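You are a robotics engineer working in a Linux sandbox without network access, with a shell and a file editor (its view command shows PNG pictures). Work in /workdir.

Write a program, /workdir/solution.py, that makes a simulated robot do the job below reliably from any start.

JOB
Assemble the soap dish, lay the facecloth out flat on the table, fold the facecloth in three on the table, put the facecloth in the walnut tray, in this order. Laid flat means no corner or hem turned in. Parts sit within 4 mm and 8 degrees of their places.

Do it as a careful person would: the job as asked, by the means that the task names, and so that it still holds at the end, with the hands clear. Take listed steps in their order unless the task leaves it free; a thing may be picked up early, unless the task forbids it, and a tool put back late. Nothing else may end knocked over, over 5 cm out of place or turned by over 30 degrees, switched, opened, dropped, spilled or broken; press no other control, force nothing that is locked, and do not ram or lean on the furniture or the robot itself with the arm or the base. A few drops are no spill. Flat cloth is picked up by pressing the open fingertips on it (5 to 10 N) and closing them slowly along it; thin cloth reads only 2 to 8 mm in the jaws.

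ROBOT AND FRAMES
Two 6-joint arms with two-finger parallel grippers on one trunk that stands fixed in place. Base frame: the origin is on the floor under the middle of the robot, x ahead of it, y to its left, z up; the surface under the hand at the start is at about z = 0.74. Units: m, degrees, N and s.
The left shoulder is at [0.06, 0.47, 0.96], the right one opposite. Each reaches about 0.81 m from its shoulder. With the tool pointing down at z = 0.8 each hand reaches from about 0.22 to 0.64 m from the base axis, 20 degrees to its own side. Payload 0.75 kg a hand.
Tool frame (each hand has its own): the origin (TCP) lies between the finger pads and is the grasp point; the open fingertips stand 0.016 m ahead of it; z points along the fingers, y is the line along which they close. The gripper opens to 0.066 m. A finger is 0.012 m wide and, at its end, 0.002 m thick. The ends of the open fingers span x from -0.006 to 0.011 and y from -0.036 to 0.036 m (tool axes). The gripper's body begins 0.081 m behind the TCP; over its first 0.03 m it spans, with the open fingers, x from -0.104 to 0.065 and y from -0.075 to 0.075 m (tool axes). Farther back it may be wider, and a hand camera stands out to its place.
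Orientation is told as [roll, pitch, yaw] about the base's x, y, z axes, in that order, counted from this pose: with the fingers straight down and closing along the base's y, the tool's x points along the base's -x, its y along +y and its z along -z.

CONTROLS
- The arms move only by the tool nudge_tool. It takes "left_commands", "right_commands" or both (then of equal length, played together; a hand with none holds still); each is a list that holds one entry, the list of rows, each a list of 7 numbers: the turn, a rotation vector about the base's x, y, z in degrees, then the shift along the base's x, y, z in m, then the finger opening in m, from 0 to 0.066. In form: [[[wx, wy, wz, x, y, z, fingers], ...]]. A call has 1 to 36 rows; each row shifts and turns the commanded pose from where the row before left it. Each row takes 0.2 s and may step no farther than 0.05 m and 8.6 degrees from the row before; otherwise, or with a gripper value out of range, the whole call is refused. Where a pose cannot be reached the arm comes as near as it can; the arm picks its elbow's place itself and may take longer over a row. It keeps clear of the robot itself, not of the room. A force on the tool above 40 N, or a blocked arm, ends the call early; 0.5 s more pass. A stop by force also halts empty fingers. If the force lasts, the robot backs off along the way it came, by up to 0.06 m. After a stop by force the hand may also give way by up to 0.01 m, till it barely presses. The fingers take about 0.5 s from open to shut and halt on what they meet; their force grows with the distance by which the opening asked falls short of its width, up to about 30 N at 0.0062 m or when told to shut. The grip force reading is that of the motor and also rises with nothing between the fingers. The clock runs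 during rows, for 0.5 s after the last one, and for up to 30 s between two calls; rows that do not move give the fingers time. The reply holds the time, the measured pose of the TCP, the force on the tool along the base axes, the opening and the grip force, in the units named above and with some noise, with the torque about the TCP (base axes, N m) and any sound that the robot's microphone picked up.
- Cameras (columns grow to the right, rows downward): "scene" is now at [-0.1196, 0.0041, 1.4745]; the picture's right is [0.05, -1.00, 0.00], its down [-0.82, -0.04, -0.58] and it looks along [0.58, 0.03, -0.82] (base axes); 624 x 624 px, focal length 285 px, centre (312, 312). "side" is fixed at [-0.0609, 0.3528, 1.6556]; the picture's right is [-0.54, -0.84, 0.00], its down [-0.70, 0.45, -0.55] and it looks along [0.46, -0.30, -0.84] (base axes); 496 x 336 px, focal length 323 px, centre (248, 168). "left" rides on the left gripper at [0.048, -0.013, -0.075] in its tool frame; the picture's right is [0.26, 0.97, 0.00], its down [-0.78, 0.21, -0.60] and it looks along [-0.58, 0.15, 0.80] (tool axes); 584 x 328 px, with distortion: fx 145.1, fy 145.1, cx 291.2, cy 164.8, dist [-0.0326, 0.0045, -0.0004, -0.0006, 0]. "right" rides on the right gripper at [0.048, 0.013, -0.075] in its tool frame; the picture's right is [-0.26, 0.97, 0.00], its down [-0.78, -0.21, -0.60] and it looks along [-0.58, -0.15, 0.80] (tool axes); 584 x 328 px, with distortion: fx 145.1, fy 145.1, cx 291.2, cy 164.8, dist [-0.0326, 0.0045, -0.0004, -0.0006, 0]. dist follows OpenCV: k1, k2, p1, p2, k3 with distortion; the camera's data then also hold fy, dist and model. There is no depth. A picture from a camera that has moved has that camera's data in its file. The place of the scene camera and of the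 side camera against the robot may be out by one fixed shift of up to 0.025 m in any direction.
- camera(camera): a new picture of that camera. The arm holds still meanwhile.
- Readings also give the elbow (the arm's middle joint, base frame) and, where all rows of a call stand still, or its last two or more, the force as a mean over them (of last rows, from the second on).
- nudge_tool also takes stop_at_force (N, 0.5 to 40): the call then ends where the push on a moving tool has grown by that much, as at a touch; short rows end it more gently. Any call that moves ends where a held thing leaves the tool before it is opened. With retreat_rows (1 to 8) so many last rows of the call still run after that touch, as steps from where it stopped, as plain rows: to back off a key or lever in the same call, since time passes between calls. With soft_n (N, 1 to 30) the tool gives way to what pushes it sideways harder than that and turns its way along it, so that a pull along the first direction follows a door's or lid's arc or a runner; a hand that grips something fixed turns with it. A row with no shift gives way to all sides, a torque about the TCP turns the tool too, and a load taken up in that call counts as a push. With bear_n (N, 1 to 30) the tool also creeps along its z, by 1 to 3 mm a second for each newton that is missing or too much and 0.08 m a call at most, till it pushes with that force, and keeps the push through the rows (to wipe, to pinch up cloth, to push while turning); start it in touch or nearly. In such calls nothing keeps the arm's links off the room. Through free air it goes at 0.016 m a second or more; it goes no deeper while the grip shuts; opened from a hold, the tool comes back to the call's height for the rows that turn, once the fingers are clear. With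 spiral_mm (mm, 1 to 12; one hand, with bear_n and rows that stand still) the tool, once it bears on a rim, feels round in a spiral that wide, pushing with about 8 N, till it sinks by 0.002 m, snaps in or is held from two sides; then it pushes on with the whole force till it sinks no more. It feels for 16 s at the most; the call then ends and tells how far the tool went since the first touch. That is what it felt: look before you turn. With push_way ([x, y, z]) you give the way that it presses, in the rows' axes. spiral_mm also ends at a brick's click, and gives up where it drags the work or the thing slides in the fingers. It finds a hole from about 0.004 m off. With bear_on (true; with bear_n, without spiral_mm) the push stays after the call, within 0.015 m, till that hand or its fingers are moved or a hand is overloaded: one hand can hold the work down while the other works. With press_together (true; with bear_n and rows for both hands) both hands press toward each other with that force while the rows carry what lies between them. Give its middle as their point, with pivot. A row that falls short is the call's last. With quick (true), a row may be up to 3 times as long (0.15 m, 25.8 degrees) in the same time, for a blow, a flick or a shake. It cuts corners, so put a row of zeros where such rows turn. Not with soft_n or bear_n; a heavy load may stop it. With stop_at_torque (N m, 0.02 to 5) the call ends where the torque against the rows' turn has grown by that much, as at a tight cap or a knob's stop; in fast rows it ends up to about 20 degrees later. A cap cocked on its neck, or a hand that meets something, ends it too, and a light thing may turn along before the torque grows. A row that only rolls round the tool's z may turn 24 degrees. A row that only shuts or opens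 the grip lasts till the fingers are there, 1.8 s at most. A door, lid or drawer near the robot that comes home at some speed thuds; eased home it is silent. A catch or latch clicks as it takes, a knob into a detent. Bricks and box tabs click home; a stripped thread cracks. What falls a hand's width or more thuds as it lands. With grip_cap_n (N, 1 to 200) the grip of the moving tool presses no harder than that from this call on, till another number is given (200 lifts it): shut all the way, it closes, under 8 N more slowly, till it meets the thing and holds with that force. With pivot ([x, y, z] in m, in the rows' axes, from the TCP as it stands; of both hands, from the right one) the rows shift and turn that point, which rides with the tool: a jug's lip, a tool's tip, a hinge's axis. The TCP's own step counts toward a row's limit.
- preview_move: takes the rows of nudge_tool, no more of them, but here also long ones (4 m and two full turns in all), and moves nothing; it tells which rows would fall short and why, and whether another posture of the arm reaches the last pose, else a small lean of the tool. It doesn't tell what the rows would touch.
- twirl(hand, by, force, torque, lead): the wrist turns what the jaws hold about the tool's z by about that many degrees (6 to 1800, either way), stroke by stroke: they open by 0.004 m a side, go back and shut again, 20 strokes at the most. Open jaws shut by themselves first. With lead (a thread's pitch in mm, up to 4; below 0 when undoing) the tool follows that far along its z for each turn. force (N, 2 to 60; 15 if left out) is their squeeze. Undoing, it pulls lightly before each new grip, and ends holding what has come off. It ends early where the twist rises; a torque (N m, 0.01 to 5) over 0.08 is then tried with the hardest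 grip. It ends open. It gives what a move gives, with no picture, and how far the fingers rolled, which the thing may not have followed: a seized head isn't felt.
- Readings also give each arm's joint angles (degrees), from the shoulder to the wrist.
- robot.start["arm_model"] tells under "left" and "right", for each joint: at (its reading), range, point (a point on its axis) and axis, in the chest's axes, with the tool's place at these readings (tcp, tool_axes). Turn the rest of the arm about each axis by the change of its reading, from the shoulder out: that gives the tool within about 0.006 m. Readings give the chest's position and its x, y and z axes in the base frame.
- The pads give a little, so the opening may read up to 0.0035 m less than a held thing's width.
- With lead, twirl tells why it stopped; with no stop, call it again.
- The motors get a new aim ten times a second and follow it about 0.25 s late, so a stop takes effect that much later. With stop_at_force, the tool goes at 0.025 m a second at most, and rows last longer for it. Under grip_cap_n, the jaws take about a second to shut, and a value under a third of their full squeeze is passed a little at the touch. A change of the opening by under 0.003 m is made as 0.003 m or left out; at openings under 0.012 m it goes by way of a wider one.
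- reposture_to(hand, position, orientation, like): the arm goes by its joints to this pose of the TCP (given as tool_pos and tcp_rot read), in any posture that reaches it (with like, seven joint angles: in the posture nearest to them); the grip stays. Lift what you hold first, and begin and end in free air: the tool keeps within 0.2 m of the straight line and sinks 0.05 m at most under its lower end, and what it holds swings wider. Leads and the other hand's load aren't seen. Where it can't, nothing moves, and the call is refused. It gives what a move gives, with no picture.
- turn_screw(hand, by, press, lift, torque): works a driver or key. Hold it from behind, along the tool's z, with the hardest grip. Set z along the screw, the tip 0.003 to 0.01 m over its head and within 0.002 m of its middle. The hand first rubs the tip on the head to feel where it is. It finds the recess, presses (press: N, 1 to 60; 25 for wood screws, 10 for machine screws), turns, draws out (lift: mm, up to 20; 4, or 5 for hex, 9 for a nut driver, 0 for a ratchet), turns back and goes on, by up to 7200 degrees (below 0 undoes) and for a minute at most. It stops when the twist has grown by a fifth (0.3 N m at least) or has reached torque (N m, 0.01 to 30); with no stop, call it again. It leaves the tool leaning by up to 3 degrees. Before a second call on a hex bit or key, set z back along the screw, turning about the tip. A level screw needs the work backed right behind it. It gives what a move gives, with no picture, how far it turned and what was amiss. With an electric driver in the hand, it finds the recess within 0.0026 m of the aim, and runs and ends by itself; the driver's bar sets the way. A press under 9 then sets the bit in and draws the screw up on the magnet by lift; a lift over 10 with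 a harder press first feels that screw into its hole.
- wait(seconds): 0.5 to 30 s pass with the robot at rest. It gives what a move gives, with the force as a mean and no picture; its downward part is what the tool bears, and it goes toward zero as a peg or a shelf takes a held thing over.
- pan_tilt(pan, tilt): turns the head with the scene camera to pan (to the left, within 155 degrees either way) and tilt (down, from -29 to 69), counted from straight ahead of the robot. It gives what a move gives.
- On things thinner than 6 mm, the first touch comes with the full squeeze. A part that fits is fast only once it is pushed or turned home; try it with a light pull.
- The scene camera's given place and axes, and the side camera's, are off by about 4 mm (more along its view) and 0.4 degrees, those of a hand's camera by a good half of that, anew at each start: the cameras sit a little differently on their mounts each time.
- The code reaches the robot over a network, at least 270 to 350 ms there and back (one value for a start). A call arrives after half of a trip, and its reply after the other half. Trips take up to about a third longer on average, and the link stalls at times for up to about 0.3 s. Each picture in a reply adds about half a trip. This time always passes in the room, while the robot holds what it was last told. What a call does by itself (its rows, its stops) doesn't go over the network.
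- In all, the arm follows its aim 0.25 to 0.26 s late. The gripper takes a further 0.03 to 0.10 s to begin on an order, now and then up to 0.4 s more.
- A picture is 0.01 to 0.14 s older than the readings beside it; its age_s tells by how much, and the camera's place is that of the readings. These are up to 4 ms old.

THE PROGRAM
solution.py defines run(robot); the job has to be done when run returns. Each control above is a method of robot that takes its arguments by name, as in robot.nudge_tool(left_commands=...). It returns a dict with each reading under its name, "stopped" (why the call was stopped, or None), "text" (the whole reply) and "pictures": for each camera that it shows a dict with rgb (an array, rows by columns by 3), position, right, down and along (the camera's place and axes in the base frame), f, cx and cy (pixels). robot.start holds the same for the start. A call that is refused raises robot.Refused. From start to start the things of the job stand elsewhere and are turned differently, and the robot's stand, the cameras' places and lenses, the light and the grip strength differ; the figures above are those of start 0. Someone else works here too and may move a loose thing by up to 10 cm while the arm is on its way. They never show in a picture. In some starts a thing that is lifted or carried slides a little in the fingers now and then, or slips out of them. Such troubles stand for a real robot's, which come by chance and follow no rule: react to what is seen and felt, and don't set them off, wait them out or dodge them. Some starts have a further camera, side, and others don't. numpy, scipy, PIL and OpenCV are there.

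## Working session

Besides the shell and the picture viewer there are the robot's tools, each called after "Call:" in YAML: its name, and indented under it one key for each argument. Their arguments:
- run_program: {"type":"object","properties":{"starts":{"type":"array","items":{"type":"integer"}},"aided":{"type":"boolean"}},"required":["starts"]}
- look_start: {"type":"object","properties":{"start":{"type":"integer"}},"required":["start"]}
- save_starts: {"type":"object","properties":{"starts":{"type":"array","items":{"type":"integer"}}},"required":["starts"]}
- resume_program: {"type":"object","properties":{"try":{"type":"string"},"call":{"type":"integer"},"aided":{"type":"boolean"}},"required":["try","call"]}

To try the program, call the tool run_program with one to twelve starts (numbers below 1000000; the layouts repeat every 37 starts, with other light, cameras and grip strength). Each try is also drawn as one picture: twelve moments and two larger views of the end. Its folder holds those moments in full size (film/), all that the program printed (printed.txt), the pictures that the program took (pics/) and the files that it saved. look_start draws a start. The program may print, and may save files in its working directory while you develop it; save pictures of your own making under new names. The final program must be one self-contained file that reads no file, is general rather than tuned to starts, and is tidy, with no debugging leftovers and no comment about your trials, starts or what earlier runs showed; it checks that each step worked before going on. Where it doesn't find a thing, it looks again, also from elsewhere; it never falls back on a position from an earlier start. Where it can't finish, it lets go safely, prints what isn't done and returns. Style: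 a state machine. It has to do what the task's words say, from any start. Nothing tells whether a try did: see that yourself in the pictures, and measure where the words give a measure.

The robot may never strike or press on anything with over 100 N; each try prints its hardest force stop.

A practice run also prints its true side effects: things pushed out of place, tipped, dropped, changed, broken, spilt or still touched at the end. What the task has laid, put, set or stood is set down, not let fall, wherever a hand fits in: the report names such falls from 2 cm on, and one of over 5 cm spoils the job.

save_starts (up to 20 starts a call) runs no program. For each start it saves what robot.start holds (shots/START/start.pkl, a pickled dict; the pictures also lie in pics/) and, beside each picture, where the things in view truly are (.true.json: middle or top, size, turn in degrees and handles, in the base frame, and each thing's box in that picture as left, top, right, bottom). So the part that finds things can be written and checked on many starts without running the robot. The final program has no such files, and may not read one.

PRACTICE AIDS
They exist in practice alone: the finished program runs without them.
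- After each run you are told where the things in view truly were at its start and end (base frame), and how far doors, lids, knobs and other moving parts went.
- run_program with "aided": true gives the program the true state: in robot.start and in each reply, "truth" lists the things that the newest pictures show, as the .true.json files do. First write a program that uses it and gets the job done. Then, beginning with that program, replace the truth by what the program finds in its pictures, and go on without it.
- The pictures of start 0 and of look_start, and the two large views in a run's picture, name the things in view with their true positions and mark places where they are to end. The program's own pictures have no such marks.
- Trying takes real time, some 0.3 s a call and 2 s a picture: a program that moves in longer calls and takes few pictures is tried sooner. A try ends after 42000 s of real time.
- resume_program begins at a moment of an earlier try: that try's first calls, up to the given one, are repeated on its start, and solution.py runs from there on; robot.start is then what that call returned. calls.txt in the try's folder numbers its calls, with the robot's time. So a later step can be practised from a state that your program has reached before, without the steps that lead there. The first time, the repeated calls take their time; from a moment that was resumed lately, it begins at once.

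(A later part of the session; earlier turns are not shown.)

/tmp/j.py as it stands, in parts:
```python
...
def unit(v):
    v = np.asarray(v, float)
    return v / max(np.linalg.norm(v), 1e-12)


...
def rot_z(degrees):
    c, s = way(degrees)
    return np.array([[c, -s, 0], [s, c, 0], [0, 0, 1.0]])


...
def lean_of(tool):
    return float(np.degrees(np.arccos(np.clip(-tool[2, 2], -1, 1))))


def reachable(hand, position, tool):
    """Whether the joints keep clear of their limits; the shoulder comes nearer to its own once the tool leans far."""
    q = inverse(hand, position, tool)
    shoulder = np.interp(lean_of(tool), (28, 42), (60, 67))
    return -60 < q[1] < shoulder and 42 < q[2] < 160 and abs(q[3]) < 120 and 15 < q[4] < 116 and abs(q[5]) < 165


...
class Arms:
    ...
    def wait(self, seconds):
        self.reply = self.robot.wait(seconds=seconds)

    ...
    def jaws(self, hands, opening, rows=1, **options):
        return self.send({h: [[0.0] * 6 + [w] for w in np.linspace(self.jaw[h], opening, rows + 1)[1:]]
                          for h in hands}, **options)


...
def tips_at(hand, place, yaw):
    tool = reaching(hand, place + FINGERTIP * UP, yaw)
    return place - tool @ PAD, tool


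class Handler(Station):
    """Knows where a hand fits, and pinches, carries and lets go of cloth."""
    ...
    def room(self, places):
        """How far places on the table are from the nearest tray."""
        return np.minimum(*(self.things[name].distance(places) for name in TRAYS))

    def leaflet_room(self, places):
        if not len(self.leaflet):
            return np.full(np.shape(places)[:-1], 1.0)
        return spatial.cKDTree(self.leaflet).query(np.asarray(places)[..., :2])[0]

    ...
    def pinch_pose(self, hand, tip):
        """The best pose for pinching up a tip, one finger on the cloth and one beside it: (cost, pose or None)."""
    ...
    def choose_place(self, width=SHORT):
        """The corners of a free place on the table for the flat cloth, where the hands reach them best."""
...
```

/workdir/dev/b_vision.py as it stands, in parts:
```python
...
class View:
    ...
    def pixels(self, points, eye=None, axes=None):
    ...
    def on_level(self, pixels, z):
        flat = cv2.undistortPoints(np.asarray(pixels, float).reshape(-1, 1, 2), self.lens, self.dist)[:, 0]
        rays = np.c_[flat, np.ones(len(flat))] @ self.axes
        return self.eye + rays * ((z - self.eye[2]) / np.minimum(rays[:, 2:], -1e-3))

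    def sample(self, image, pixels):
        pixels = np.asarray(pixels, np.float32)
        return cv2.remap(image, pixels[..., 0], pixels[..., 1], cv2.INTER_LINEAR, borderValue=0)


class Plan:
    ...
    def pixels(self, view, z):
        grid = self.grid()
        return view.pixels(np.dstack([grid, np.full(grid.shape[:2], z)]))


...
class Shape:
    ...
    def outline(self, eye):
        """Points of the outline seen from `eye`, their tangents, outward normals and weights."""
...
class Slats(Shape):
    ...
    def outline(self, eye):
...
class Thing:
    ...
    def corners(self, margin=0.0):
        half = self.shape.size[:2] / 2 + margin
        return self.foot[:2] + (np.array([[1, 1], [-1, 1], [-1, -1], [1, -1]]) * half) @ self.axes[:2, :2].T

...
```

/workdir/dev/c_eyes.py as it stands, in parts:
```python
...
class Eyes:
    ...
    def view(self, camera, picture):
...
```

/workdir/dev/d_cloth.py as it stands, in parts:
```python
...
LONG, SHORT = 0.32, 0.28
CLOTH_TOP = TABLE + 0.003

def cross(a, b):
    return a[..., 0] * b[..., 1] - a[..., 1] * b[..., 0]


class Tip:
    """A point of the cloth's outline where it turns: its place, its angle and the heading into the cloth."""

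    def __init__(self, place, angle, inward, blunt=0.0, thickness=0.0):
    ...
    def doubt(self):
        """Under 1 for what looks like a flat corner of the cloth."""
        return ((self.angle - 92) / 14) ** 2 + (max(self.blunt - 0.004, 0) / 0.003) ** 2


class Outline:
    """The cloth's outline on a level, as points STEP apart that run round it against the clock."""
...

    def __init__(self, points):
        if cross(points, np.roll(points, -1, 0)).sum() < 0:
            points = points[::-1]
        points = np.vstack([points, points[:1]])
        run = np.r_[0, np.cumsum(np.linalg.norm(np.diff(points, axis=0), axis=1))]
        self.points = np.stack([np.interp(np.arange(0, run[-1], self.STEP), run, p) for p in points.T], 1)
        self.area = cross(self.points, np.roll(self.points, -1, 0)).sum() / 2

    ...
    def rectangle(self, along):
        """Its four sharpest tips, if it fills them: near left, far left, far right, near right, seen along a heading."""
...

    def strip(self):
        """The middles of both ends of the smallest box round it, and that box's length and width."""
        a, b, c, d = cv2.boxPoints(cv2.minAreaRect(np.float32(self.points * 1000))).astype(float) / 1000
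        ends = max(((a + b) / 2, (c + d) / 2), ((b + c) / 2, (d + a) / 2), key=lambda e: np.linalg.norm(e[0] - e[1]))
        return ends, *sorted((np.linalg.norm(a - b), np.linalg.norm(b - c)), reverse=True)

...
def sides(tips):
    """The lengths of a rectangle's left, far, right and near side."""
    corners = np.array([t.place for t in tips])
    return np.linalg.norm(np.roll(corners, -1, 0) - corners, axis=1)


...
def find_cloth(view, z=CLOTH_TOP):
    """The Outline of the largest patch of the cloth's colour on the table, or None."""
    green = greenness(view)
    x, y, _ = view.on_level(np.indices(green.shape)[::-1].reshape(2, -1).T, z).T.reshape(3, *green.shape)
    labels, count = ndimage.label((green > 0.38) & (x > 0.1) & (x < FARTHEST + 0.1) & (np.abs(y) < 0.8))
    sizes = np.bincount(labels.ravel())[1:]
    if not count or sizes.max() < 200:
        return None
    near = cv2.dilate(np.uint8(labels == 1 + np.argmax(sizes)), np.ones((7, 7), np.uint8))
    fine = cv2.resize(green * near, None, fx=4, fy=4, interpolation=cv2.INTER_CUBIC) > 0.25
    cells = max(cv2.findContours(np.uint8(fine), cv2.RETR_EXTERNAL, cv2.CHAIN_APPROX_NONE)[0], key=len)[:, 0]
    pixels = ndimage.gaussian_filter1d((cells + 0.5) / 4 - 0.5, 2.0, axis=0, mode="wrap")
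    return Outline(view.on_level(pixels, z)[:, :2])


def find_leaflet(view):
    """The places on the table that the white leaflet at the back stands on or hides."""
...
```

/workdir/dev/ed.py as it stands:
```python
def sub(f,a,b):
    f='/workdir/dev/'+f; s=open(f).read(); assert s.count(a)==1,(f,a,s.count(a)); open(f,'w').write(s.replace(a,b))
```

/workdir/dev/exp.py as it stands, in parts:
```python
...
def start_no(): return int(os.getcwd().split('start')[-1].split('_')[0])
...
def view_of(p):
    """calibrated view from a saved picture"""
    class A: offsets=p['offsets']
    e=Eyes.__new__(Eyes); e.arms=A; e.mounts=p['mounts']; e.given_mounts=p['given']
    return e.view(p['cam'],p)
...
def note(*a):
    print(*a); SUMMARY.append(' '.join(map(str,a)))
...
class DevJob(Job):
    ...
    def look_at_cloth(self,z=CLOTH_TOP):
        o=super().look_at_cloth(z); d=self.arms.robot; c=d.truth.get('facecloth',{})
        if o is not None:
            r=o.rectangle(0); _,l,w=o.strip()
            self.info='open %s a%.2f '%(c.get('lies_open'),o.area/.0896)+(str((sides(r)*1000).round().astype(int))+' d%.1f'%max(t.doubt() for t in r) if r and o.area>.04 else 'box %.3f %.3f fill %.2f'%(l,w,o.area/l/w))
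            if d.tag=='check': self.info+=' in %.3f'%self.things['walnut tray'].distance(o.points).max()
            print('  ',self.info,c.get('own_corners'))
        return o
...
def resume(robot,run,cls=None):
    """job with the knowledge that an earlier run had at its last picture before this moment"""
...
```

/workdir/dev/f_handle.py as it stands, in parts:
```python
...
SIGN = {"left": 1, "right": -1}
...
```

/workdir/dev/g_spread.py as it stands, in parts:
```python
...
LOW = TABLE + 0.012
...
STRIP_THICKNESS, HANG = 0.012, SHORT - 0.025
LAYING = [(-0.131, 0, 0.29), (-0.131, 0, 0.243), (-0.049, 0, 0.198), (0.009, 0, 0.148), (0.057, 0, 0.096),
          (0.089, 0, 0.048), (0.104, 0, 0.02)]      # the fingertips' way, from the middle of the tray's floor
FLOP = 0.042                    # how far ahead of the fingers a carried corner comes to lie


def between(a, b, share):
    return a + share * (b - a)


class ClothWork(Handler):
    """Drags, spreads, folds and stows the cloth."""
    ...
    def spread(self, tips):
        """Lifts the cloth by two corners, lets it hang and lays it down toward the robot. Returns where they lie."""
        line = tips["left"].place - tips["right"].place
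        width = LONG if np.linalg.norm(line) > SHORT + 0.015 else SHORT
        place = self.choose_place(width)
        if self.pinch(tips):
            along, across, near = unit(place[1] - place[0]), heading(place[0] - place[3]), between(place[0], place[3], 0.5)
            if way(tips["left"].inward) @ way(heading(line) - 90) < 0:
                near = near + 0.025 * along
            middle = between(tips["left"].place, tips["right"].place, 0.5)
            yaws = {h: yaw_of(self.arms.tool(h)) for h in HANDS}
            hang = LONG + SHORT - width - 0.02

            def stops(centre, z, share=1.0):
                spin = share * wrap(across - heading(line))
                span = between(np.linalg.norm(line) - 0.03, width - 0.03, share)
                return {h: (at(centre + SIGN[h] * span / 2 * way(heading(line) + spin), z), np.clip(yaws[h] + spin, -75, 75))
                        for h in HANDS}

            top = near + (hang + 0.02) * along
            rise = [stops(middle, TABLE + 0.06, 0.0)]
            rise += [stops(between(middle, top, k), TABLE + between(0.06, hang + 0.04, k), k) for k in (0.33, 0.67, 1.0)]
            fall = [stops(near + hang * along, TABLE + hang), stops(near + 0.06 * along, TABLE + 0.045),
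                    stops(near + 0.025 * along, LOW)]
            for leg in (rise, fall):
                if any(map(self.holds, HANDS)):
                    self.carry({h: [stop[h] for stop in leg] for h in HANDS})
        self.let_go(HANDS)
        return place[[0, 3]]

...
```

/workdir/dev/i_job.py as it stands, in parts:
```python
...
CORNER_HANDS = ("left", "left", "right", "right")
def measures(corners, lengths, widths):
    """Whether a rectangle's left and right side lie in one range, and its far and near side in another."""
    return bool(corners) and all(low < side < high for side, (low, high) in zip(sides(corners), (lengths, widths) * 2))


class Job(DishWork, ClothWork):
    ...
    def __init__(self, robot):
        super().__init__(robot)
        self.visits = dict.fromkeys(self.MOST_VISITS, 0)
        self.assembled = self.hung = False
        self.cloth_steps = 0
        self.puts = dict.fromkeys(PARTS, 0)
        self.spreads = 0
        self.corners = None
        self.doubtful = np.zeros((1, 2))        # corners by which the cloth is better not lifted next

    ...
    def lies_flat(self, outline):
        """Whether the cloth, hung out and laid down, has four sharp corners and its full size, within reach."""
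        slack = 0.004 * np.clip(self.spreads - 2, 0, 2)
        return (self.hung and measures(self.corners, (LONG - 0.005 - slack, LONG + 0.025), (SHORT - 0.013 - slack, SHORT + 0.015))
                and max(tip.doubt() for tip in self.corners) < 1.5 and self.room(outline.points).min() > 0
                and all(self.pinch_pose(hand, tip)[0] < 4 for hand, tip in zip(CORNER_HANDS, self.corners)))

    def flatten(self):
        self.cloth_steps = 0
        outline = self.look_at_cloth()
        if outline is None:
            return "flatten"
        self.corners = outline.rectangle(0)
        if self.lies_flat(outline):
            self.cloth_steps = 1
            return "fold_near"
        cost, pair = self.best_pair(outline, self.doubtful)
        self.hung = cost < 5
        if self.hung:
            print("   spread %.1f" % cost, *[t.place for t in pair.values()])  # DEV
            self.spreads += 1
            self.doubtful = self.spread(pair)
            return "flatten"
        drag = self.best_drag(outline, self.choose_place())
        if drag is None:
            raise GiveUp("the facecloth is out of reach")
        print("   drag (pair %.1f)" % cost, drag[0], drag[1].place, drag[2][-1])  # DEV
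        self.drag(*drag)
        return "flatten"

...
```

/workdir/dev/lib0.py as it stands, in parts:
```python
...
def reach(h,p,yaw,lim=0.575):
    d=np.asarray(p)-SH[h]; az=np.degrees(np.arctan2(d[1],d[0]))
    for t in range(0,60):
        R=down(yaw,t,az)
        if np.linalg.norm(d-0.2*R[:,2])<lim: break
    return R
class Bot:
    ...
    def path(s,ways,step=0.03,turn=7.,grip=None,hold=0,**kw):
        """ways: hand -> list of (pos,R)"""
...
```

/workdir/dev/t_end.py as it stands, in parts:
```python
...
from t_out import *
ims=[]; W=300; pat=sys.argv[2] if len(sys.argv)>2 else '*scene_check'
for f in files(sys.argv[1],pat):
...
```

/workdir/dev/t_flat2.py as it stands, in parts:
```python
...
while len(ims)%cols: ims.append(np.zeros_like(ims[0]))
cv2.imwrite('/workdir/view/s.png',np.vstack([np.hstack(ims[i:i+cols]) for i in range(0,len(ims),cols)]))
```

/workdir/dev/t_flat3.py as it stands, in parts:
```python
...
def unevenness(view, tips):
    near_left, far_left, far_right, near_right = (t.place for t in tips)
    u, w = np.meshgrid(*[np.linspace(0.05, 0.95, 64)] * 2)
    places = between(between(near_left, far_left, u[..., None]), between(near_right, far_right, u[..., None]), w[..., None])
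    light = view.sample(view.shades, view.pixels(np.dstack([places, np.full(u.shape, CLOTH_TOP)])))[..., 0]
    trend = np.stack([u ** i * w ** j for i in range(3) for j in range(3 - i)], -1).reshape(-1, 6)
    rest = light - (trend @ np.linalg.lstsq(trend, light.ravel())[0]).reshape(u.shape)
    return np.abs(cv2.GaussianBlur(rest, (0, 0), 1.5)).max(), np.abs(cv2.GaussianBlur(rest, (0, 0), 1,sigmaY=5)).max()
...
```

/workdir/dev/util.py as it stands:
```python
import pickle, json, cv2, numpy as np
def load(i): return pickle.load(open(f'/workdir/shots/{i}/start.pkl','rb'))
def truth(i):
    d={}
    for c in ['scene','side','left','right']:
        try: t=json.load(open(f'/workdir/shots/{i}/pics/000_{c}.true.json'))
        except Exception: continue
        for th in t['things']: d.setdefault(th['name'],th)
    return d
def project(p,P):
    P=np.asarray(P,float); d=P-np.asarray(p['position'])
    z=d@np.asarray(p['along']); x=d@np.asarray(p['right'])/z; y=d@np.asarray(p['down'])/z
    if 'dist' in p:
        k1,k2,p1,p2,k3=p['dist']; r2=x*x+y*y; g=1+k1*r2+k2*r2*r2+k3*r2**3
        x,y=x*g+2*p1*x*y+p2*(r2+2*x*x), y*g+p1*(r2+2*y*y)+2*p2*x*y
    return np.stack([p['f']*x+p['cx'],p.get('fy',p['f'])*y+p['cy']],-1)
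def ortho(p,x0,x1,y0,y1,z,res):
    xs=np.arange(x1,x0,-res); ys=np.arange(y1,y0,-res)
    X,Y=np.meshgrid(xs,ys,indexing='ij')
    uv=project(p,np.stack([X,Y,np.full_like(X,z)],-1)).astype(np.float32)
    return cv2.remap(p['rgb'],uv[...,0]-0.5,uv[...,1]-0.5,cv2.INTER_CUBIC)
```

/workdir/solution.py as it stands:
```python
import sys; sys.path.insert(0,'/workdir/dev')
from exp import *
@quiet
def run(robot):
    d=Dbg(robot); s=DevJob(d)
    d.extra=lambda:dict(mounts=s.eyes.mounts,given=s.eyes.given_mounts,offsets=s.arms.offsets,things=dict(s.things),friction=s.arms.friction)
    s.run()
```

```bash
cd /workdir/dev && python3 - <<'E'
from ed import sub
sub('d_cloth.py','''def cross(a, b):
    return a[..., 0] * b[..., 1] - a[..., 1] * b[..., 0]
''','''def cross(a, b):
    return a[..., 0] * b[..., 1] - a[..., 1] * b[..., 0]


def between(a, b, share):
    return a + share * (b - a)
''')
sub('g_spread.py','''def between(a, b, share):
    return a + share * (b - a)


''','')
sub('d_cloth.py','''    def __init__(self, points):
        if cross''','''    def __init__(self, view, points):
        self.view = view
        if cross''')
sub('d_cloth.py','return Outline(view.on_level(pixels, z)[:, :2])','return Outline(view, view.on_level(pixels, z)[:, :2])')
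sub('d_cloth.py','''    def strip(self):''','''    def unevenness(self, corners):
        """The strongest light or shade between four corners, as a ridge or a rolled hem makes it."""
        near_left, far_left, far_right, near_right = (tip.place for tip in corners)
        u, w = (share[..., None] for share in np.meshgrid(*[np.linspace(0.05, 0.95, 64)] * 2))
        places = between(between(near_left, far_left, u), between(near_right, far_right, u), w)
        light = self.view.sample(self.view.shades, self.view.pixels(np.dstack([places, CLOTH_TOP + 0 * u])))[..., 0]
        terms = np.dstack([u**i * w**j for i in range(3) for j in range(3 - i)])
        trend = terms @ np.linalg.lstsq(terms.reshape(-1, 6), light.ravel(), rcond=None)[0]
        return np.abs(cv2.GaussianBlur(light - trend, (0, 0), 1.5)).max()

    def flaw(self, corners):
        """Under 1 if the cloth lies flat between these corners. A rolled far hem looks shorter, wider and shaded."""
        left, far, right, near = sides(corners)
        return max((LONG + 0.003 - min(left, right)) / 0.005, (max(left, right) - LONG) / 0.02,
                   (SHORT - 0.005 - min(far, near)) / 0.008, (max(far, near) - SHORT + 0.001) / 0.004,
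                   max(tip.doubt() for tip in corners) / 1.5, (self.unevenness(corners) - 0.05) / 0.04)

    def strip(self):''')
sub('i_job.py','''        slack = 0.004 * np.clip(self.spreads - 2, 0, 2)
        return (self.hung and measures(self.corners, (LONG - 0.005 - slack, LONG + 0.025), (SHORT - 0.013 - slack, SHORT + 0.015))
                and max(tip.doubt() for tip in self.corners) < 1.5 and self.room(outline.points).min() > 0
                and all(self.pinch_pose(hand, tip)[0] < 4 for hand, tip in zip(CORNER_HANDS, self.corners)))
''','''        if not (self.hung and self.corners and self.room(outline.points).min() > 0
                and all(self.pinch_pose(hand, tip)[0] < 4 for hand, tip in zip(CORNER_HANDS, self.corners))):
            return False
        flaw = outline.flaw(self.corners)
        print("   flaw %.2f" % flaw)  # DEV
        self.nearly_flat += flaw < 2.5
        return flaw < 1 + 0.25 * max(self.nearly_flat - 2, 0)
''')
sub('i_job.py','''        """Whether the cloth, hung out and laid down, has four sharp corners and its full size, within reach."""''','''        """Whether the cloth, hung out and laid down, lies flat within reach; each near miss asks a little less."""''')
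sub('i_job.py','        self.spreads = 0\n','        self.nearly_flat = 0\n')
sub('i_job.py','            self.spreads += 1\n','')
sub('g_spread.py','''            top = near + (hang + 0.02) * along
''','''            brush = np.clip(self.leaflet_room(place[1:3]).min() - 0.03, 0.02, BRUSH)
            top = near + (hang + brush) * along
''')
sub('g_spread.py','''            fall = [stops(near + hang * along, TABLE + hang), stops(near + 0.06 * along, TABLE + 0.045),
                    stops(near + 0.025 * along, LOW)]''','''            fall = [stops(top, TABLE + hang + 0.015), stops(near + (hang - 0.01) * along, TABLE + hang - 0.02),
                    stops(near + 0.06 * along, TABLE + 0.045), stops(near + 0.025 * along, LOW)]''')
sub('g_spread.py','''FLOP = 0.042 ''','''BRUSH = 0.07                    # how far the hanging hem is drawn over the table, so that it trails
FLOP = 0.042 ''')
E
cat > t_flat4.py <<'E'
import sys,glob; sys.path.insert(0,'/workdir/dev')
from exp import *
rows=pickle.load(open('/workdir/view/flat.pkl','rb'))
for f,op,s,ts,d,a,z in sorted(rows,key=lambda r:min(r[3][0],r[3][2])):
    p=pickle.load(open(f,'rb')); v=view_of(p); o=find_cloth(v); r=o.rectangle(0)
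    h=Handler.__new__(Handler); h.things=p['things']; h.leaflet=find_leaflet(v); pl=h.choose_place()
    al=unit(pl[1]-pl[0]); br=np.clip(h.leaflet_room(pl[1:3]).min()-0.03,0.02,BRUSH); top=between(pl[0],pl[3],.5)+(0.3+br+0.025)*al
    leans=[]
    for hand in HANDS:
        q=at(top+SIGN[hand]*0.125*unit(pl[0]-pl[3]),TABLE+0.34); pos,tool=tips_at(hand,q,SIGN[hand]*45); leans.append((round(lean_of(tool)),reachable(hand,pos,tool)))
    print(f[14:-18],op,'%.2f'%o.flaw(r),'brush %.3f'%br,leans)
E
python3 t_flat4.py
```

```text
046_start123/p034 0.93 2.45 brush 0.070 [(54, np.True_), (54, np.True_)]
044_start78/p028 0.93 14.44 brush 0.070 [(57, np.True_), (52, np.True_)]
046_start123/p037 0.96 3.76 brush 0.070 [(54, np.True_), (54, np.True_)]
044_start85/p029 0.96 4.40 brush 0.070 [(54, np.True_), (54, np.True_)]
045_start99/p041 0.97 3.87 brush 0.070 [(67, np.True_), (50, np.True_)]
044_start76/p041 0.96 1.89 brush 0.070 [(54, np.True_), (54, np.True_)]
045_start103/p037 0.97 1.92 brush 0.070 [(54, np.True_), (54, np.True_)]
046_start118/p033 0.99 2.59 brush 0.070 [(57, np.True_), (59, np.True_)]
046_start110/p040 1.0 0.81 brush 0.070 [(60, np.True_), (62, np.True_)]
044_start95/p028 0.97 1.19 brush 0.070 [(56, np.True_), (53, np.True_)]
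045_start97/p041 1.0 0.53 brush 0.070 [(56, np.True_), (58, np.True_)]
045_start105/p031 1.0 0.87 brush 0.070 [(54, np.True_), (54, np.True_)]
045_start106/p030 0.98 0.94 brush 0.070 [(67, np.True_), (50, np.True_)]
044_start77/p035 1.0 1.02 brush 0.070 [(62, np.True_), (60, np.True_)]
045_start99/p043 0.98 0.97 brush 0.070 [(67, np.True_), (50, np.True_)]
044_start82/p034 1.0 0.65 brush 0.070 [(59, np.True_), (60, np.True_)]
046_start101/p037 1.0 0.57 brush 0.070 [(63, np.True_), (48, np.True_)]
044_start76/p044 1.0 0.50 brush 0.070 [(54, np.True_), (54, np.True_)]
045_start104/p034 1.0 0.58 brush 0.070 [(56, np.True_), (53, np.True_)]
033_start9/p055 1.0 0.42 brush 0.070 [(58, np.True_), (56, np.True_)]
045_start98/p033 0.98 1.25 brush 0.070 [(57, np.True_), (59, np.True_)]
046_start109/p038 1.0 1.38 brush 0.070 [(60, np.True_), (50, np.True_)]
046_start98/p032 0.98 1.18 brush 0.070 [(57, np.True_), (59, np.True_)]
046_start118/p036 1.0 0.52 brush 0.070 [(57, np.True_), (59, np.True_)]
046_start120/p040 1.0 0.41 brush 0.070 [(58, np.True_), (56, np.True_)]
044_start95/p031 1.0 0.32 brush 0.070 [(56, np.True_), (53, np.True_)]
033_start12/p038 1.0 0.60 brush 0.070 [(54, np.True_), (54, np.True_)]
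045_start98/p036 1.0 0.93 brush 0.070 [(57, np.True_), (59, np.True_)]
033_start13/p035 1.0 0.60 brush 0.052 [(62, np.True_), (48, np.True_)]
044_start78/p062 1.0 0.29 brush 0.070 [(57, np.True_), (52, np.True_)]
046_start121/p041 1.0 0.72 brush 0.070 [(54, np.True_), (54, np.True_)]
033_start14/p034 1.0 0.72 brush 0.061 [(64, np.True_), (53, np.True_)]
045_start108/p031 1.0 0.52 brush 0.070 [(54, np.True_), (54, np.True_)]
044_start75/p033 1.0 0.50 brush 0.070 [(58, np.True_), (61, np.True_)]
033_start7/p038 1.0 1.15 brush 0.070 [(57, np.True_), (59, np.True_)]
046_start124/p036 1.0 0.51 brush 0.059 [(63, np.True_), (50, np.True_)]
033_start10/p037 1.0 0.42 brush 0.070 [(54, np.True_), (54, np.True_)]
033_start10/p034 1.0 1.38 brush 0.070 [(54, np.True_), (54, np.True_)]
044_start92/p029 1.0 0.50 brush 0.030 [(58, np.True_), (46, np.True_)]
044_start80/p035 1.0 0.82 brush 0.070 [(66, np.True_), (55, np.True_)]
045_start102/p031 1.0 0.33 brush 0.070 [(56, np.True_), (53, np.True_)]
044_start96/p031 1.0 0.47 brush 0.070 [(56, np.True_), (53, np.True_)]
045_start100/p034 1.0 0.32 brush 0.070 [(57, np.True_), (59, np.True_)]
044_start79/p032 1.0 0.41 brush 0.061 [(64, np.True_), (53, np.True_)]
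044_start74/p053 1.0 0.43 brush 0.070 [(57, np.True_), (52, np.True_)]
046_start126/p042 1.0 0.64 brush 0.070 [(58, np.True_), (59, np.True_)]
033_start9/p035 1.0 0.48 brush 0.070 [(58, np.True_), (56, np.True_)]
046_start127/p035 1.0 0.21 brush 0.070 [(57, np.True_), (59, np.True_)]
045_start107/p034 1.0 0.59 brush 0.070 [(62, np.True_), (60, np.True_)]
046_start125/p037 1.0 0.43 brush 0.060 [(63, np.True_), (52, np.True_)]
044_start85/p032 1.0 0.50 brush 0.070 [(54, np.True_), (54, np.True_)]
045_start103/p040 1.0 0.43 brush 0.070 [(54, np.True_), (54, np.True_)]
044_start78/p031 1.0 0.52 brush 0.070 [(57, np.True_), (52, np.True_)]
046_start98/p035 1.0 0.42 brush 0.070 [(57, np.True_), (59, np.True_)]
```

```bash
cd /workdir && cat > dev/x_res.py <<'E'
import sys; sys.path.insert(0,'/workdir/dev')
from exp import *
@quiet
def run(robot):
    d,s=resume(robot,'046')
    s.doubtful=np.array([[0.26,0.14],[0.26,-0.14]])
    for k in range(5):
        d.tag='flatten'; s.acts=s.info=''; n=d.n
        lf=s.lies_flat; fl=[]
        def lies(o):
            fl.append(o.flaw(s.corners) if s.corners else -1); return False
        s.lies_flat=lies
        s.flatten(); s.lies_flat=lf
        note('p%d'%n,s.info,'flaw %.2f'%fl[0],s.acts)
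E
cp dev/x_res.py solution.py
```

```text
(no output)
```

Call:
resume_program:
  try: "046_start123"
  call: 103
  aided: true

```text
start 123: the program ran to its end; ended at 453 s after 65 calls; force stops 0; side effects: none; picture: runs/047_start123/film.png
truly, at the start (base frame, m): china soap dish middle [0.285, 0.244, 0.755], turned -5.0 degrees; bamboo soap rack middle [0.293, 0.344, 0.756], turned -5.0 degrees; pink rose soap middle [0.301, 0.432, 0.758], turned -5.0 degrees; facecloth middle [0.553, 0.288, 0.757], its own corners [[0.646, 0.232, 0.746], [0.578, 0.329, 0.743], [0.599, 0.366, 0.759], [0.474, 0.187, 0.743]], 36% lying open; table top [0.588, -0.128, 0.74], turned 90.0 degrees; walnut tray top [0.427, -0.375, 0.746], turned 99.0 degrees; grey soap tray middle [0.292, 0.332, 0.746], turned -95.0 degrees; walnut tray middle [0.427, -0.375, 0.753], turned -81.0 degrees
truly, at the end (base frame, m): china soap dish middle [0.285, 0.241, 0.755], turned -4.0 degrees; bamboo soap rack middle [0.284, 0.242, 0.762], turned -4.0 degrees; pink rose soap middle [0.284, 0.242, 0.785], turned -5.0 degrees; facecloth middle [0.426, -0.012, 0.743], its own corners [[0.263, -0.147, 0.751], [0.266, 0.116, 0.75], [0.59, 0.126, 0.748], [0.584, -0.15, 0.743]], 100% lying open; table top [0.588, -0.128, 0.74], turned 90.0 degrees; walnut tray top [0.427, -0.375, 0.746], turned 99.0 degrees; grey soap tray middle [0.292, 0.332, 0.746], turned -95.0 degrees; walnut tray middle [0.427, -0.375, 0.753], turned -81.0 degrees
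p0 open 0.89 a0.89 [252 277 319 281] d1.6 flaw 14.23  spread
p3 open 1.0 a1.02 [325 279 330 272] d0.2 flaw 0.50  spread
p6 open 1.0 a1.02 [329 270 329 275] d1.3 flaw 0.88  spread
p9 open 1.0 a1.00 [323 278 325 263] d0.6 flaw 1.46  spread
p12 open 1.0 a1.02 [324 273 326 271] d0.5 flaw 0.51  spread
```

```bash
cd /workdir && cat > dev/t_hang.py <<'E'
import sys,glob; sys.path.insert(0,'/workdir/dev')
from exp import *
ims=[]
for d in sorted(glob.glob('/workdir/runs/04[456]_*')):
    fs=sorted(glob.glob(d+'/p*.pkl'))
    k=next((i for i,f in enumerate(fs) if 'scene_check' in f),None)
    if k is None or 'scene_put_away' not in fs[k-1]: continue
    p=pickle.load(open(fs[k-1],'rb')); q=pickle.load(open(fs[k],'rb'))
    v=view_of(p); tray=p['things']['walnut tray']; R=rot_z(tray.yaw)
    own=(np.array(p['truth']['facecloth']['own_corners'])-at(tray.foot,TRAY_FLOOR))@R; low=own[np.argsort(own[:,2])[:2]]
    o=find_cloth(view_of(q),TRAY_FLOOR+STRIP_THICKNESS); ends=sorted([(e-tray.foot[:2])@R[:2,:2] for e in o.strip()[0]],key=lambda e:e[0])
    h=find_cloth(v,TRAY_FLOOR+0.03); pts=(h.points-tray.foot[:2])@R[:2,:2]
    away=unit((tray.foot[:2]+R[:2,:2]@[-0.131,0]-v.eye[:2])@R[:2,:2]); s=pts@away; end=pts[s<s.min()+0.05]; side=end@[-away[1],away[0]]
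    mid=away*s.min()+np.array([-away[1],away[0]])*(side.min()+side.max())/2
    print(d.split('_')[-1],'low corners',(low.mean(0)*1000).round(),'seen',(mid*1000).round(),'w %.0f'%(np.ptp(side)*1000),'tail',(ends[0]*1000).round(),'head',(ends[1]*1000).round(),'yaw %.0f'%tray.yaw,p['reading']['right_grip_width'])
    c=v.pixels(at(tray.foot,0.83)+R@[-0.08,0,0]).astype(int); im=cv2.resize(p['rgb'][max(c[1]-85,0):c[1]+85,c[0]-85:c[0]+85],(210,210),interpolation=cv2.INTER_CUBIC)
    cv2.putText(im,d.split('start')[-1],(5,15),0,0.45,(0,0,255),1); ims.append(im)
cols=8
while len(ims)%cols: ims.append(np.zeros_like(ims[0]))
cv2.imwrite('/workdir/view/s.png',np.vstack([np.hstack(ims[i:i+cols]) for i in range(0,len(ims),cols)])[:,:,::-1])
E
python3 dev/t_hang.py
```

```text
start74 low corners [-173.  -13.   62.] seen [-166.   -0.] w 100 tail [-149.    5.] head [155.  -6.] yaw -16 0.0079
start75 low corners [-154.   -8.   63.] seen [-157.   26.] w 56 tail [-145.   11.] head [152.  13.] yaw 2 0.0078
start76 low corners [-153.  -19.   67.] seen [-159.   16.] w 55 tail [-146.   16.] head [159.  -7.] yaw -7 0.0085
start77 low corners [-168.   12.   73.] seen [-151.   12.] w 106 tail [-136.   16.] head [168.   2.] yaw -21 0.0084
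start78 low corners [-157.   14.   69.] seen [-144.   31.] w 51 tail [-137.   33.] head [169. -13.] yaw -1 0.009
start79 low corners [-163.    6.   70.] seen [-153.   29.] w 66 tail [-139.   19.] head [164.  -3.] yaw -5 0.0093
start80 low corners [-161.   -3.   66.] seen [-157.   21.] w 53 tail [-142.   22.] head [168.  -3.] yaw -14 0.0087
start82 low corners [-151.   -6.   70.] seen [-145.   17.] w 58 tail [-131.    2.] head [168.   4.] yaw -2 0.0089
start85 low corners [-156.    8.   74.] seen [-148.   16.] w 97 tail [-140.   17.] head [168.   1.] yaw -7 0.0082
start92 low corners [-171.    6.   64.] seen [-155.   30.] w 52 tail [-147.   40.] head [157. -15.] yaw 2 0.009
start95 low corners [-161.   -7.   76.] seen [-151.   15.] w 70 tail [-141.    7.] head [167.  -3.] yaw -2 0.0081
start96 low corners [-170.   -9.   75.] seen [-154.   -6.] w 107 tail [-145.   11.] head [159.  -1.] yaw -18 0.0086
start100 low corners [-165.  -24.   80.] seen [-150.    1.] w 42 tail [-142.  -15.] head [151.   4.] yaw 14 0.009
start102 low corners [-160.  -25.   75.] seen [-148.   -2.] w 64 tail [-138.  -15.] head [160.  -9.] yaw 1 0.0085
start103 low corners [-166.    6.   72.] seen [-152.    9.] w 99 tail [-143.    9.] head [162.  -3.] yaw -10 0.0084
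start104 low corners [-176.  -24.   68.] seen [-165.  -20.] w 103 tail [-146.   -4.] head [165. -10.] yaw -20 0.0087
start105 low corners [-174.  -12.   71.] seen [-155.   12.] w 42 tail [-149.    0.] head [146.  -3.] yaw 2 0.0084
start106 low corners [-166.   -9.   68.] seen [-149.   19.] w 44 tail [-135.   -6.] head [159.   2.] yaw 10 0.0086
start107 low corners [-172.    2.   65.] seen [-171.   28.] w 66 tail [-154.   15.] head [156.  -1.] yaw -2 0.0067
start108 low corners [-177.  -15.   65.] seen [-155.   13.] w 54 tail [-144.    8.] head [158. -16.] yaw 9 0.0091
start97 low corners [-173.  -32.   76.] seen [-162.   -8.] w 75 tail [-146.    8.] head [159.  -1.] yaw -23 0.0087
start98 low corners [-149.   -6.   69.] seen [-133.   13.] w 49 tail [-128.   10.] head [171. -14.] yaw 13 0.0087
start99 low corners [-169.    6.   72.] seen [-154.   27.] w 57 tail [-144.   16.] head [150.  -8.] yaw 5 0.0085
start101 low corners [-164.  -22.   73.] seen [-163.   -4.] w 81 tail [-146.   -2.] head [149.  -8.] yaw -24 0.0087
start109 low corners [-165.  -15.   67.] seen [-162.    3.] w 69 tail [-146.    5.] head [159.   2.] yaw -7 0.0083
start110 low corners [-170.  -18.   68.] seen [-160.   13.] w 54 tail [-146.   11.] head [157.  -1.] yaw 9 0.0096
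start118 low corners [-167.   -8.   68.] seen [-152.   14.] w 41 tail [-150.    1.] head [152.   3.] yaw 2 0.0074
start120 low corners [-159.  -18.   76.] seen [-156.    7.] w 59 tail [-150.   -6.] head [143. -10.] yaw 5 0.0088
start121 low corners [-164.  -14.   72.] seen [-154.    6.] w 66 tail [-146.   -3.] head [154. -12.] yaw -10 0.0087
start123 low corners [-163.    6.   71.] seen [-162.   18.] w 47 tail [-145.   22.] head [157.  -7.] yaw 9 0.0086
start124 low corners [-169.  -10.   70.] seen [-163.   12.] w 52 tail [-145.   24.] head [163.   2.] yaw -1 0.0086
start125 low corners [-169.  -20.   66.] seen [-163.   12.] w 58 tail [-146.   -6.] head [148.   4.] yaw 6 0.0101
start126 low corners [-159.   -5.   71.] seen [-155.    2.] w 106 tail [-142.    7.] head [158.  -9.] yaw -15 0.009
start127 low corners [-158.   -3.   69.] seen [-141.   19.] w 49 tail [-145.   19.] head [149.   0.] yaw 7 0.0088
start98 low corners [-165.   19.   76.] seen [-152.   23.] w 54 tail [-127.   45.] head [174. -18.] yaw 13 0.0078
```

View /workdir/view/s.png

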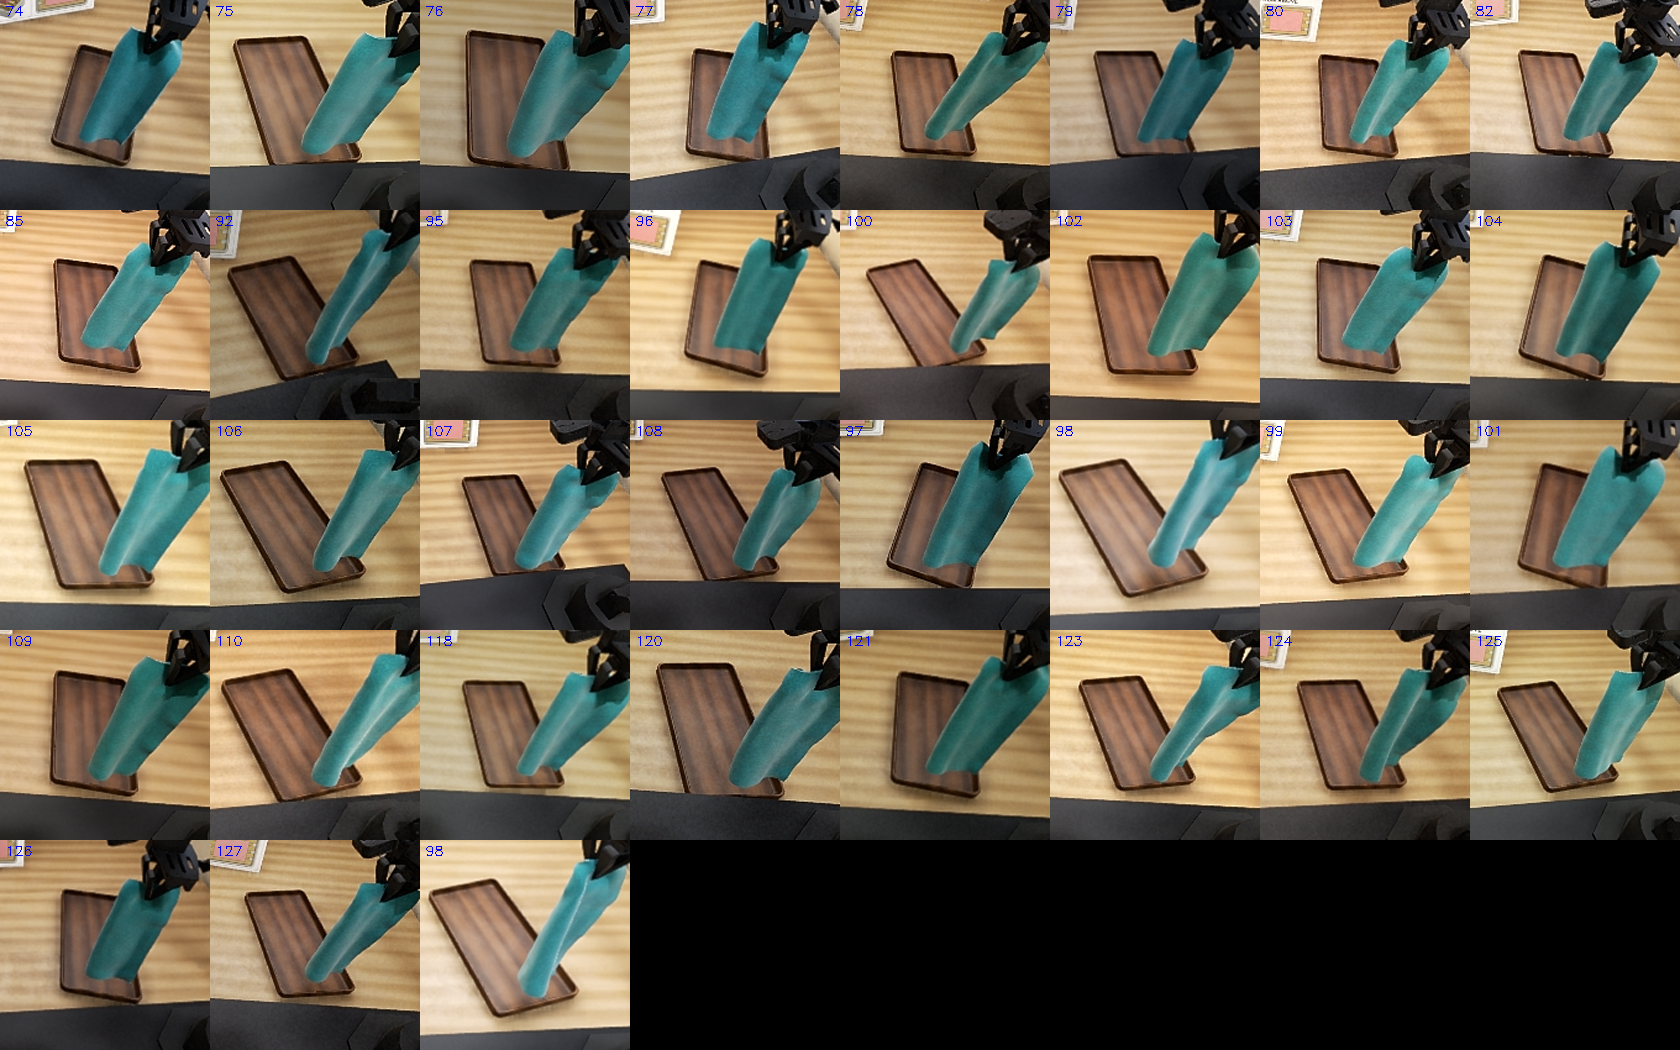

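```bash
cd /workdir && python3 - <<'E'
import sys; sys.path.insert(0,'dev')
from ed import sub
import os; os.chdir('dev')
sub('g_spread.py','''LAYING = [(-0.131, 0, 0.29), (-0.131, 0, 0.243), (-0.049, 0, 0.198), (0.009, 0, 0.148), (0.057, 0, 0.096),
          (0.089, 0, 0.048), (0.104, 0, 0.02)]      # the fingertips' way, from the middle of the tray's floor''','''LAYING = [(-0.131, -0.007, 0.29), (-0.131, -0.007, 0.243), (-0.049, -0.003, 0.198), (0.009, 0.0, 0.148),
          (0.057, 0.002, 0.096), (0.089, 0.003, 0.048), (0.104, 0.004, 0.02)]       # from the middle of the tray's floor''')
E
for s in 109 118; do grep -B7 NOPINCH runs/046_start$s/log.txt | cut -c1-160; done; grep -B9 LOST runs/046_start101/log.txt | cut -c1-160;  grep -B9 LOST runs/046_start126/log.txt | cut -c1-160
cat > dev/t_jump.py <<'E'
import glob,pickle,numpy as np
for d in sorted(glob.glob('/workdir/runs/0[34]*')):
    last={}
    for f in sorted(glob.glob(d+'/p*.pkl')):
        p=pickle.load(open(f,'rb'))
        for n,t in p.get('truth',{}).items():
            c=t.get('centre',t.get('top'))
            if c is None: continue
            c=np.array(c)
            if n in last:
                j=np.linalg.norm((c-last[n][0])[:2])
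                held=p['reading']['left_grip_width']<0.06 or last[n][1]<0.06
                cloth_phase=any(k in f for k in('flatten','fold','put_away','check'))
                if j>0.012 and not (n=='facecloth' and cloth_phase and p['cam']=='scene') and not (held and not cloth_phase) : print(f[14:],n,last[n][0],c)
            last[n]=(c,p['reading']['left_grip_width'])
E
python3 dev/t_jump.py | cut -c1-170 | head -40
```

```text
      held [0.0035]
      carried None [0.0034] [ 0.009 -0.005  0.013]
flatten p26 c90 open 0.35 a0.38 box 0.258 0.182 fill 0.73 drag left
== flatten pic 28 call 90 t 168.1
   open 0.66 a0.62 [276 149 314 244] d1.2 [[0.584, 0.16, 0.743], [0.593, 0.309, 0.743], [0.311, 0.309, 0.75], [0.279, 0.073, 0.749]]
   spread 4.7 [0.583 0.16 ] [0.282 0.071]
      seen left None
flatten p28 c96 open 0.66 a0.62 [276 149 314 244] d1.2 spread NOPINCH
      held [0.0031]
      carried None [0.0031] [ 0.009 -0.002  0.016]
flatten p26 c90 open 0.37 a0.39 box 0.256 0.211 fill 0.65 drag left
== flatten pic 28 call 90 t 176.7
   open 0.77 a0.70 [275 182 319 259] d0.4 [[0.587, 0.01, 0.743], [0.658, 0.18, 0.743], [0.358, 0.287, 0.771], [0.271, 0.063, 0.747]]
   spread 2.0 [0.413 0.286] [0.28  0.064]
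      seen left None
flatten p28 c96 open 0.77 a0.70 [275 182 319 259] d0.4 spread NOPINCH
   open 0.75 a0.71 [306 170 315 251] d0.4 [[0.581, 0.096, 0.743], [0.595, 0.267, 0.743], [0.287, 0.3, 0.749], [0.263, 0.051, 0.75]]
   spread 4.8 [0.577 0.101] [0.264 0.056]
      seen left [-0.001 -0.   ]
      seen right [-0.004 -0.005]
      off [ 0.002 -0.001  0.009] [ 0.001 -0.001  0.009] [32, 4]
      held [0.0051, 0.0036]
      cut short: stopped in row 4 (left hand): the held thing left the tool; the commanded pose is now the measured one []
      carried None [0.0, 0.0033] [ 0.007 -0.004  0.   ] [ 0.003  0.004 -0.002]
      carried None [0.0, 0.003] [-0.005  0.003  0.006] [-0.003 -0.004  0.013]
flatten p28 c104 open 0.75 a0.71 [306 170 315 251] d0.4 spread LOST LOST
   spread 3.0 [0.607 0.107] [0.336 0.091]
      seen left [0. 0.]
      seen right [-0.004  0.005]
      no room right
      off [ 0.001 -0.001  0.011] [0.003 0.003 0.015] [28, 16]
      held [0.0063, 0.0051]
      carried None [0.0057, 0.0027] [ 0.015 -0.009  0.009] [0.007 0.016 0.004]
      cut short: stopped in row 14 (left hand): the held thing left the tool; the commanded pose is now the measured one []
      carried None [0.0, 0.0027] [0.    0.004 0.001] [ 0.001 -0.002  0.008]
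flatten p36 c132 open 0.97 a0.99 [272 331 254 317] d1.4 spread LOST
031_start6/p002_scene_s1.pkl facecloth [0.548 0.168 0.758] [ 0.415 -0.088  0.747]
033_start9/p018_left_assemble.pkl pink rose soap [0.292 0.387 0.758] [0.321 0.294 0.758]
044_start78/p044_scene_check.pkl walnut tray [ 0.412 -0.357  0.746] [ 0.288 -0.32   0.746]
044_start78/p048_scene_check.pkl walnut tray [ 0.288 -0.32   0.746] [ 0.186 -0.267  0.746]
044_start79/p018_left_assemble.pkl pink rose soap [0.297 0.299 0.758] [0.277 0.247 0.758]
```

```bash
cd /workdir && cat > dev/x_drop.py <<'E'
import sys; sys.path.insert(0,'/workdir/dev')
from exp import *
WHEN={127:('over',0),125:('lay',3),124:('half',0),121:('rise',0),120:('lay',2),118:('lay',5),110:('over',0),109:('half',0)}
class Drop(DevJob):
    dropped=False
    def carry(self,paths,**k):
        if not self.dropped and list(paths)==['right'] and self.arms.robot.tag=='put_away':
            how,n=WHEN[start_no()]; path=paths['right']; cut=None
            if how=='rise' and len(path)==3: cut=path[:2]
            if how=='half' and len(path)==2: cut=path[:1]
            if how=='over' and len(path)==2: cut=path
            if how=='lay' and len(path)==6: cut=path[:n]
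            if cut:
                self.dropped=True; super().carry({'right':cut},**k); self.arms.jaws(['right'],0.03,1); self.arms.wait(0.5); self.arms.jaws(['right'],0.0,2); self.acts+=' DROP'
                return False
        return super().carry(paths,**k)
@quiet
def run(robot):
    d,s=resume(robot,'046',Drop)
    s.assembled=True
    s.run('put_away')
E
cp dev/x_drop.py solution.py; grep -h "== put_away" runs/046_start{127,125,124,121,120,118,110,109}/log.txt
```

```text
== put_away pic 41 call 141 t 313.4
== put_away pic 43 call 152 t 329.1
== put_away pic 42 call 153 t 360.9
== put_away pic 47 call 168 t 365.3
== put_away pic 46 call 175 t 424.9
== put_away pic 42 call 148 t 352.7
== put_away pic 46 call 165 t 407.6
== put_away pic 44 call 159 t 390.4
```

Call:
resume_program:
  try: "046_start127"
  call: 141
  aided: true

```text
start 127: the program ran to its end; ended at 930 s after 261 calls; force stops 1, the hardest at 40 N; side effects: none; picture: runs/048_start127/film.png
truly, at the start (base frame, m): china soap dish middle [0.303, 0.21, 0.755], turned -2.0 degrees; bamboo soap rack middle [0.305, 0.31, 0.756], turned -2.0 degrees; pink rose soap middle [0.308, 0.398, 0.758], turned -2.0 degrees; facecloth middle [0.531, 0.329, 0.757], its own corners [[0.639, 0.297, 0.743], [0.552, 0.369, 0.743], [0.558, 0.416, 0.757], [0.437, 0.221, 0.743]], 34% lying open; table top [0.588, -0.129, 0.74], turned 90.0 degrees; walnut tray top [0.415, -0.364, 0.746], turned 97.0 degrees; grey soap tray middle [0.305, 0.298, 0.746], turned -92.0 degrees; walnut tray middle [0.415, -0.364, 0.753], turned -83.0 degrees
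truly, at the end (base frame, m): china soap dish middle [0.303, 0.207, 0.755], turned -1.0 degrees; bamboo soap rack middle [0.303, 0.207, 0.762], turned -1.0 degrees; pink rose soap middle [0.303, 0.207, 0.785], turned -1.0 degrees; facecloth middle [0.274, -0.409, 0.779], its own corners [[0.226, -0.446, 0.747], [0.266, -0.43, 0.748], [0.259, -0.347, 0.749], [0.22, -0.416, 0.759]], 17% lying open; table top [0.588, -0.129, 0.74], turned 90.0 degrees; walnut tray top [0.415, -0.364, 0.746], turned 97.0 degrees; walnut tray middle [0.415, -0.364, 0.753], turned -83.0 degrees
put_away p0 c16 open 0.36 a0.38 box 0.285 0.126 fill 0.94 DROP
check p2 c18 open 0.17 a0.19 box 0.177 0.140 fill 0.70 in 0.038
flatten p3 c24 open 0.17 a0.20 box 0.181 0.143 fill 0.70 drag right NOPINCH
flatten p5 c34 open 0.17 a0.20 box 0.181 0.143 fill 0.70 drag right NOPINCH
flatten p7 c44 open 0.17 a0.20 box 0.174 0.141 fill 0.71 drag right NOPINCH
flatten p9 c54 open 0.17 a0.19 box 0.173 0.141 fill 0.72 drag right NOPINCH
flatten p11 c64 open 0.17 a0.20 box 0.174 0.141 fill 0.71 drag right NOPINCH
flatten p13 c74 open 0.17 a0.20 box 0.174 0.141 fill 0.71 drag right NOPINCH
flatten p15 c84 open 0.17 a0.20 box 0.174 0.141 fill 0.71 drag right NOPINCH
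flatten p17 c94 open 0.17 a0.20 box 0.174 0.141 fill 0.71 drag right NOPINCH
flatten p19 c104 open 0.17 a0.20 box 0.174 0.141 fill 0.71 drag right NOPINCH
flatten p21 c114 open 0.17 a0.19 box 0.174 0.141 fill 0.71 drag right NOPINCH
flatten p23 c124 open 0.17 a0.20 box 0.174 0.142 fill 0.71 drag right NOPINCH
flatten p25 c134 open 0.17 a0.20 box 0.174 0.141 fill 0.71 drag right NOPINCH
flatten p27 c144 open 0.17 a0.20 box 0.174 0.141 fill 0.72 drag right NOPINCH
flatten p29 c155 open 0.17 a0.20 box 0.174 0.141 fill 0.72 drag right NOPINCH
flatten p31 c161 open 0.17 a0.19 box 0.174 0.140 fill 0.72 drag right NOPINCH
flatten p33 c171 open 0.17 a0.20 box 0.174 0.141 fill 0.71 drag right NOPINCH
flatten p35 c181 open 0.17 a0.20 box 0.174 0.141 fill 0.71 drag right NOPINCH
flatten p37 c191 open 0.17 a0.20 box 0.174 0.142 fill 0.71 drag right NOPINCH
flatten p39 c201 open 0.17 a0.20 box 0.174 0.141 fill 0.71 drag right NOPINCH
flatten p41 c211 open 0.17 a0.20 box 0.174 0.142 fill 0.71 drag right NOPINCH
flatten p43 c221 open 0.17 a0.20 box 0.174 0.141 fill 0.71 drag right NOPINCH
flatten p45 c231 open 0.17 a0.20 box 0.174 0.141 fill 0.71 drag right NOPINCH
flatten p47 c241 open 0.17 a0.20 box 0.174 0.141 fill 0.71 drag right NOPINCH
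flatten p49 c251 open 0.17 a0.20 box 0.174 0.141 fill 0.71 drag right NOPINCH
flatten p51 c261 open 0.17 a0.20 box 0.174 0.141 fill 0.71 drag right NOPINCH
Traceback (most recent call last):
  File "/workdir/dev/exp.py", line 31, in run
    try: f(robot)
         ~^^^^^^^
  File "solution.py", line 21, in run
    s.run('put_away')
    ~~~~~^^^^^^^^^^^^
  File "/workdir/dev/exp.py", line 42, in run
    if self.visits[state]>self.MOST_VISITS[state]: raise GiveUp(state)
                                                   ^^^^^^^^^^^^^^^^^^^
e_base.GiveUp: flatten
```

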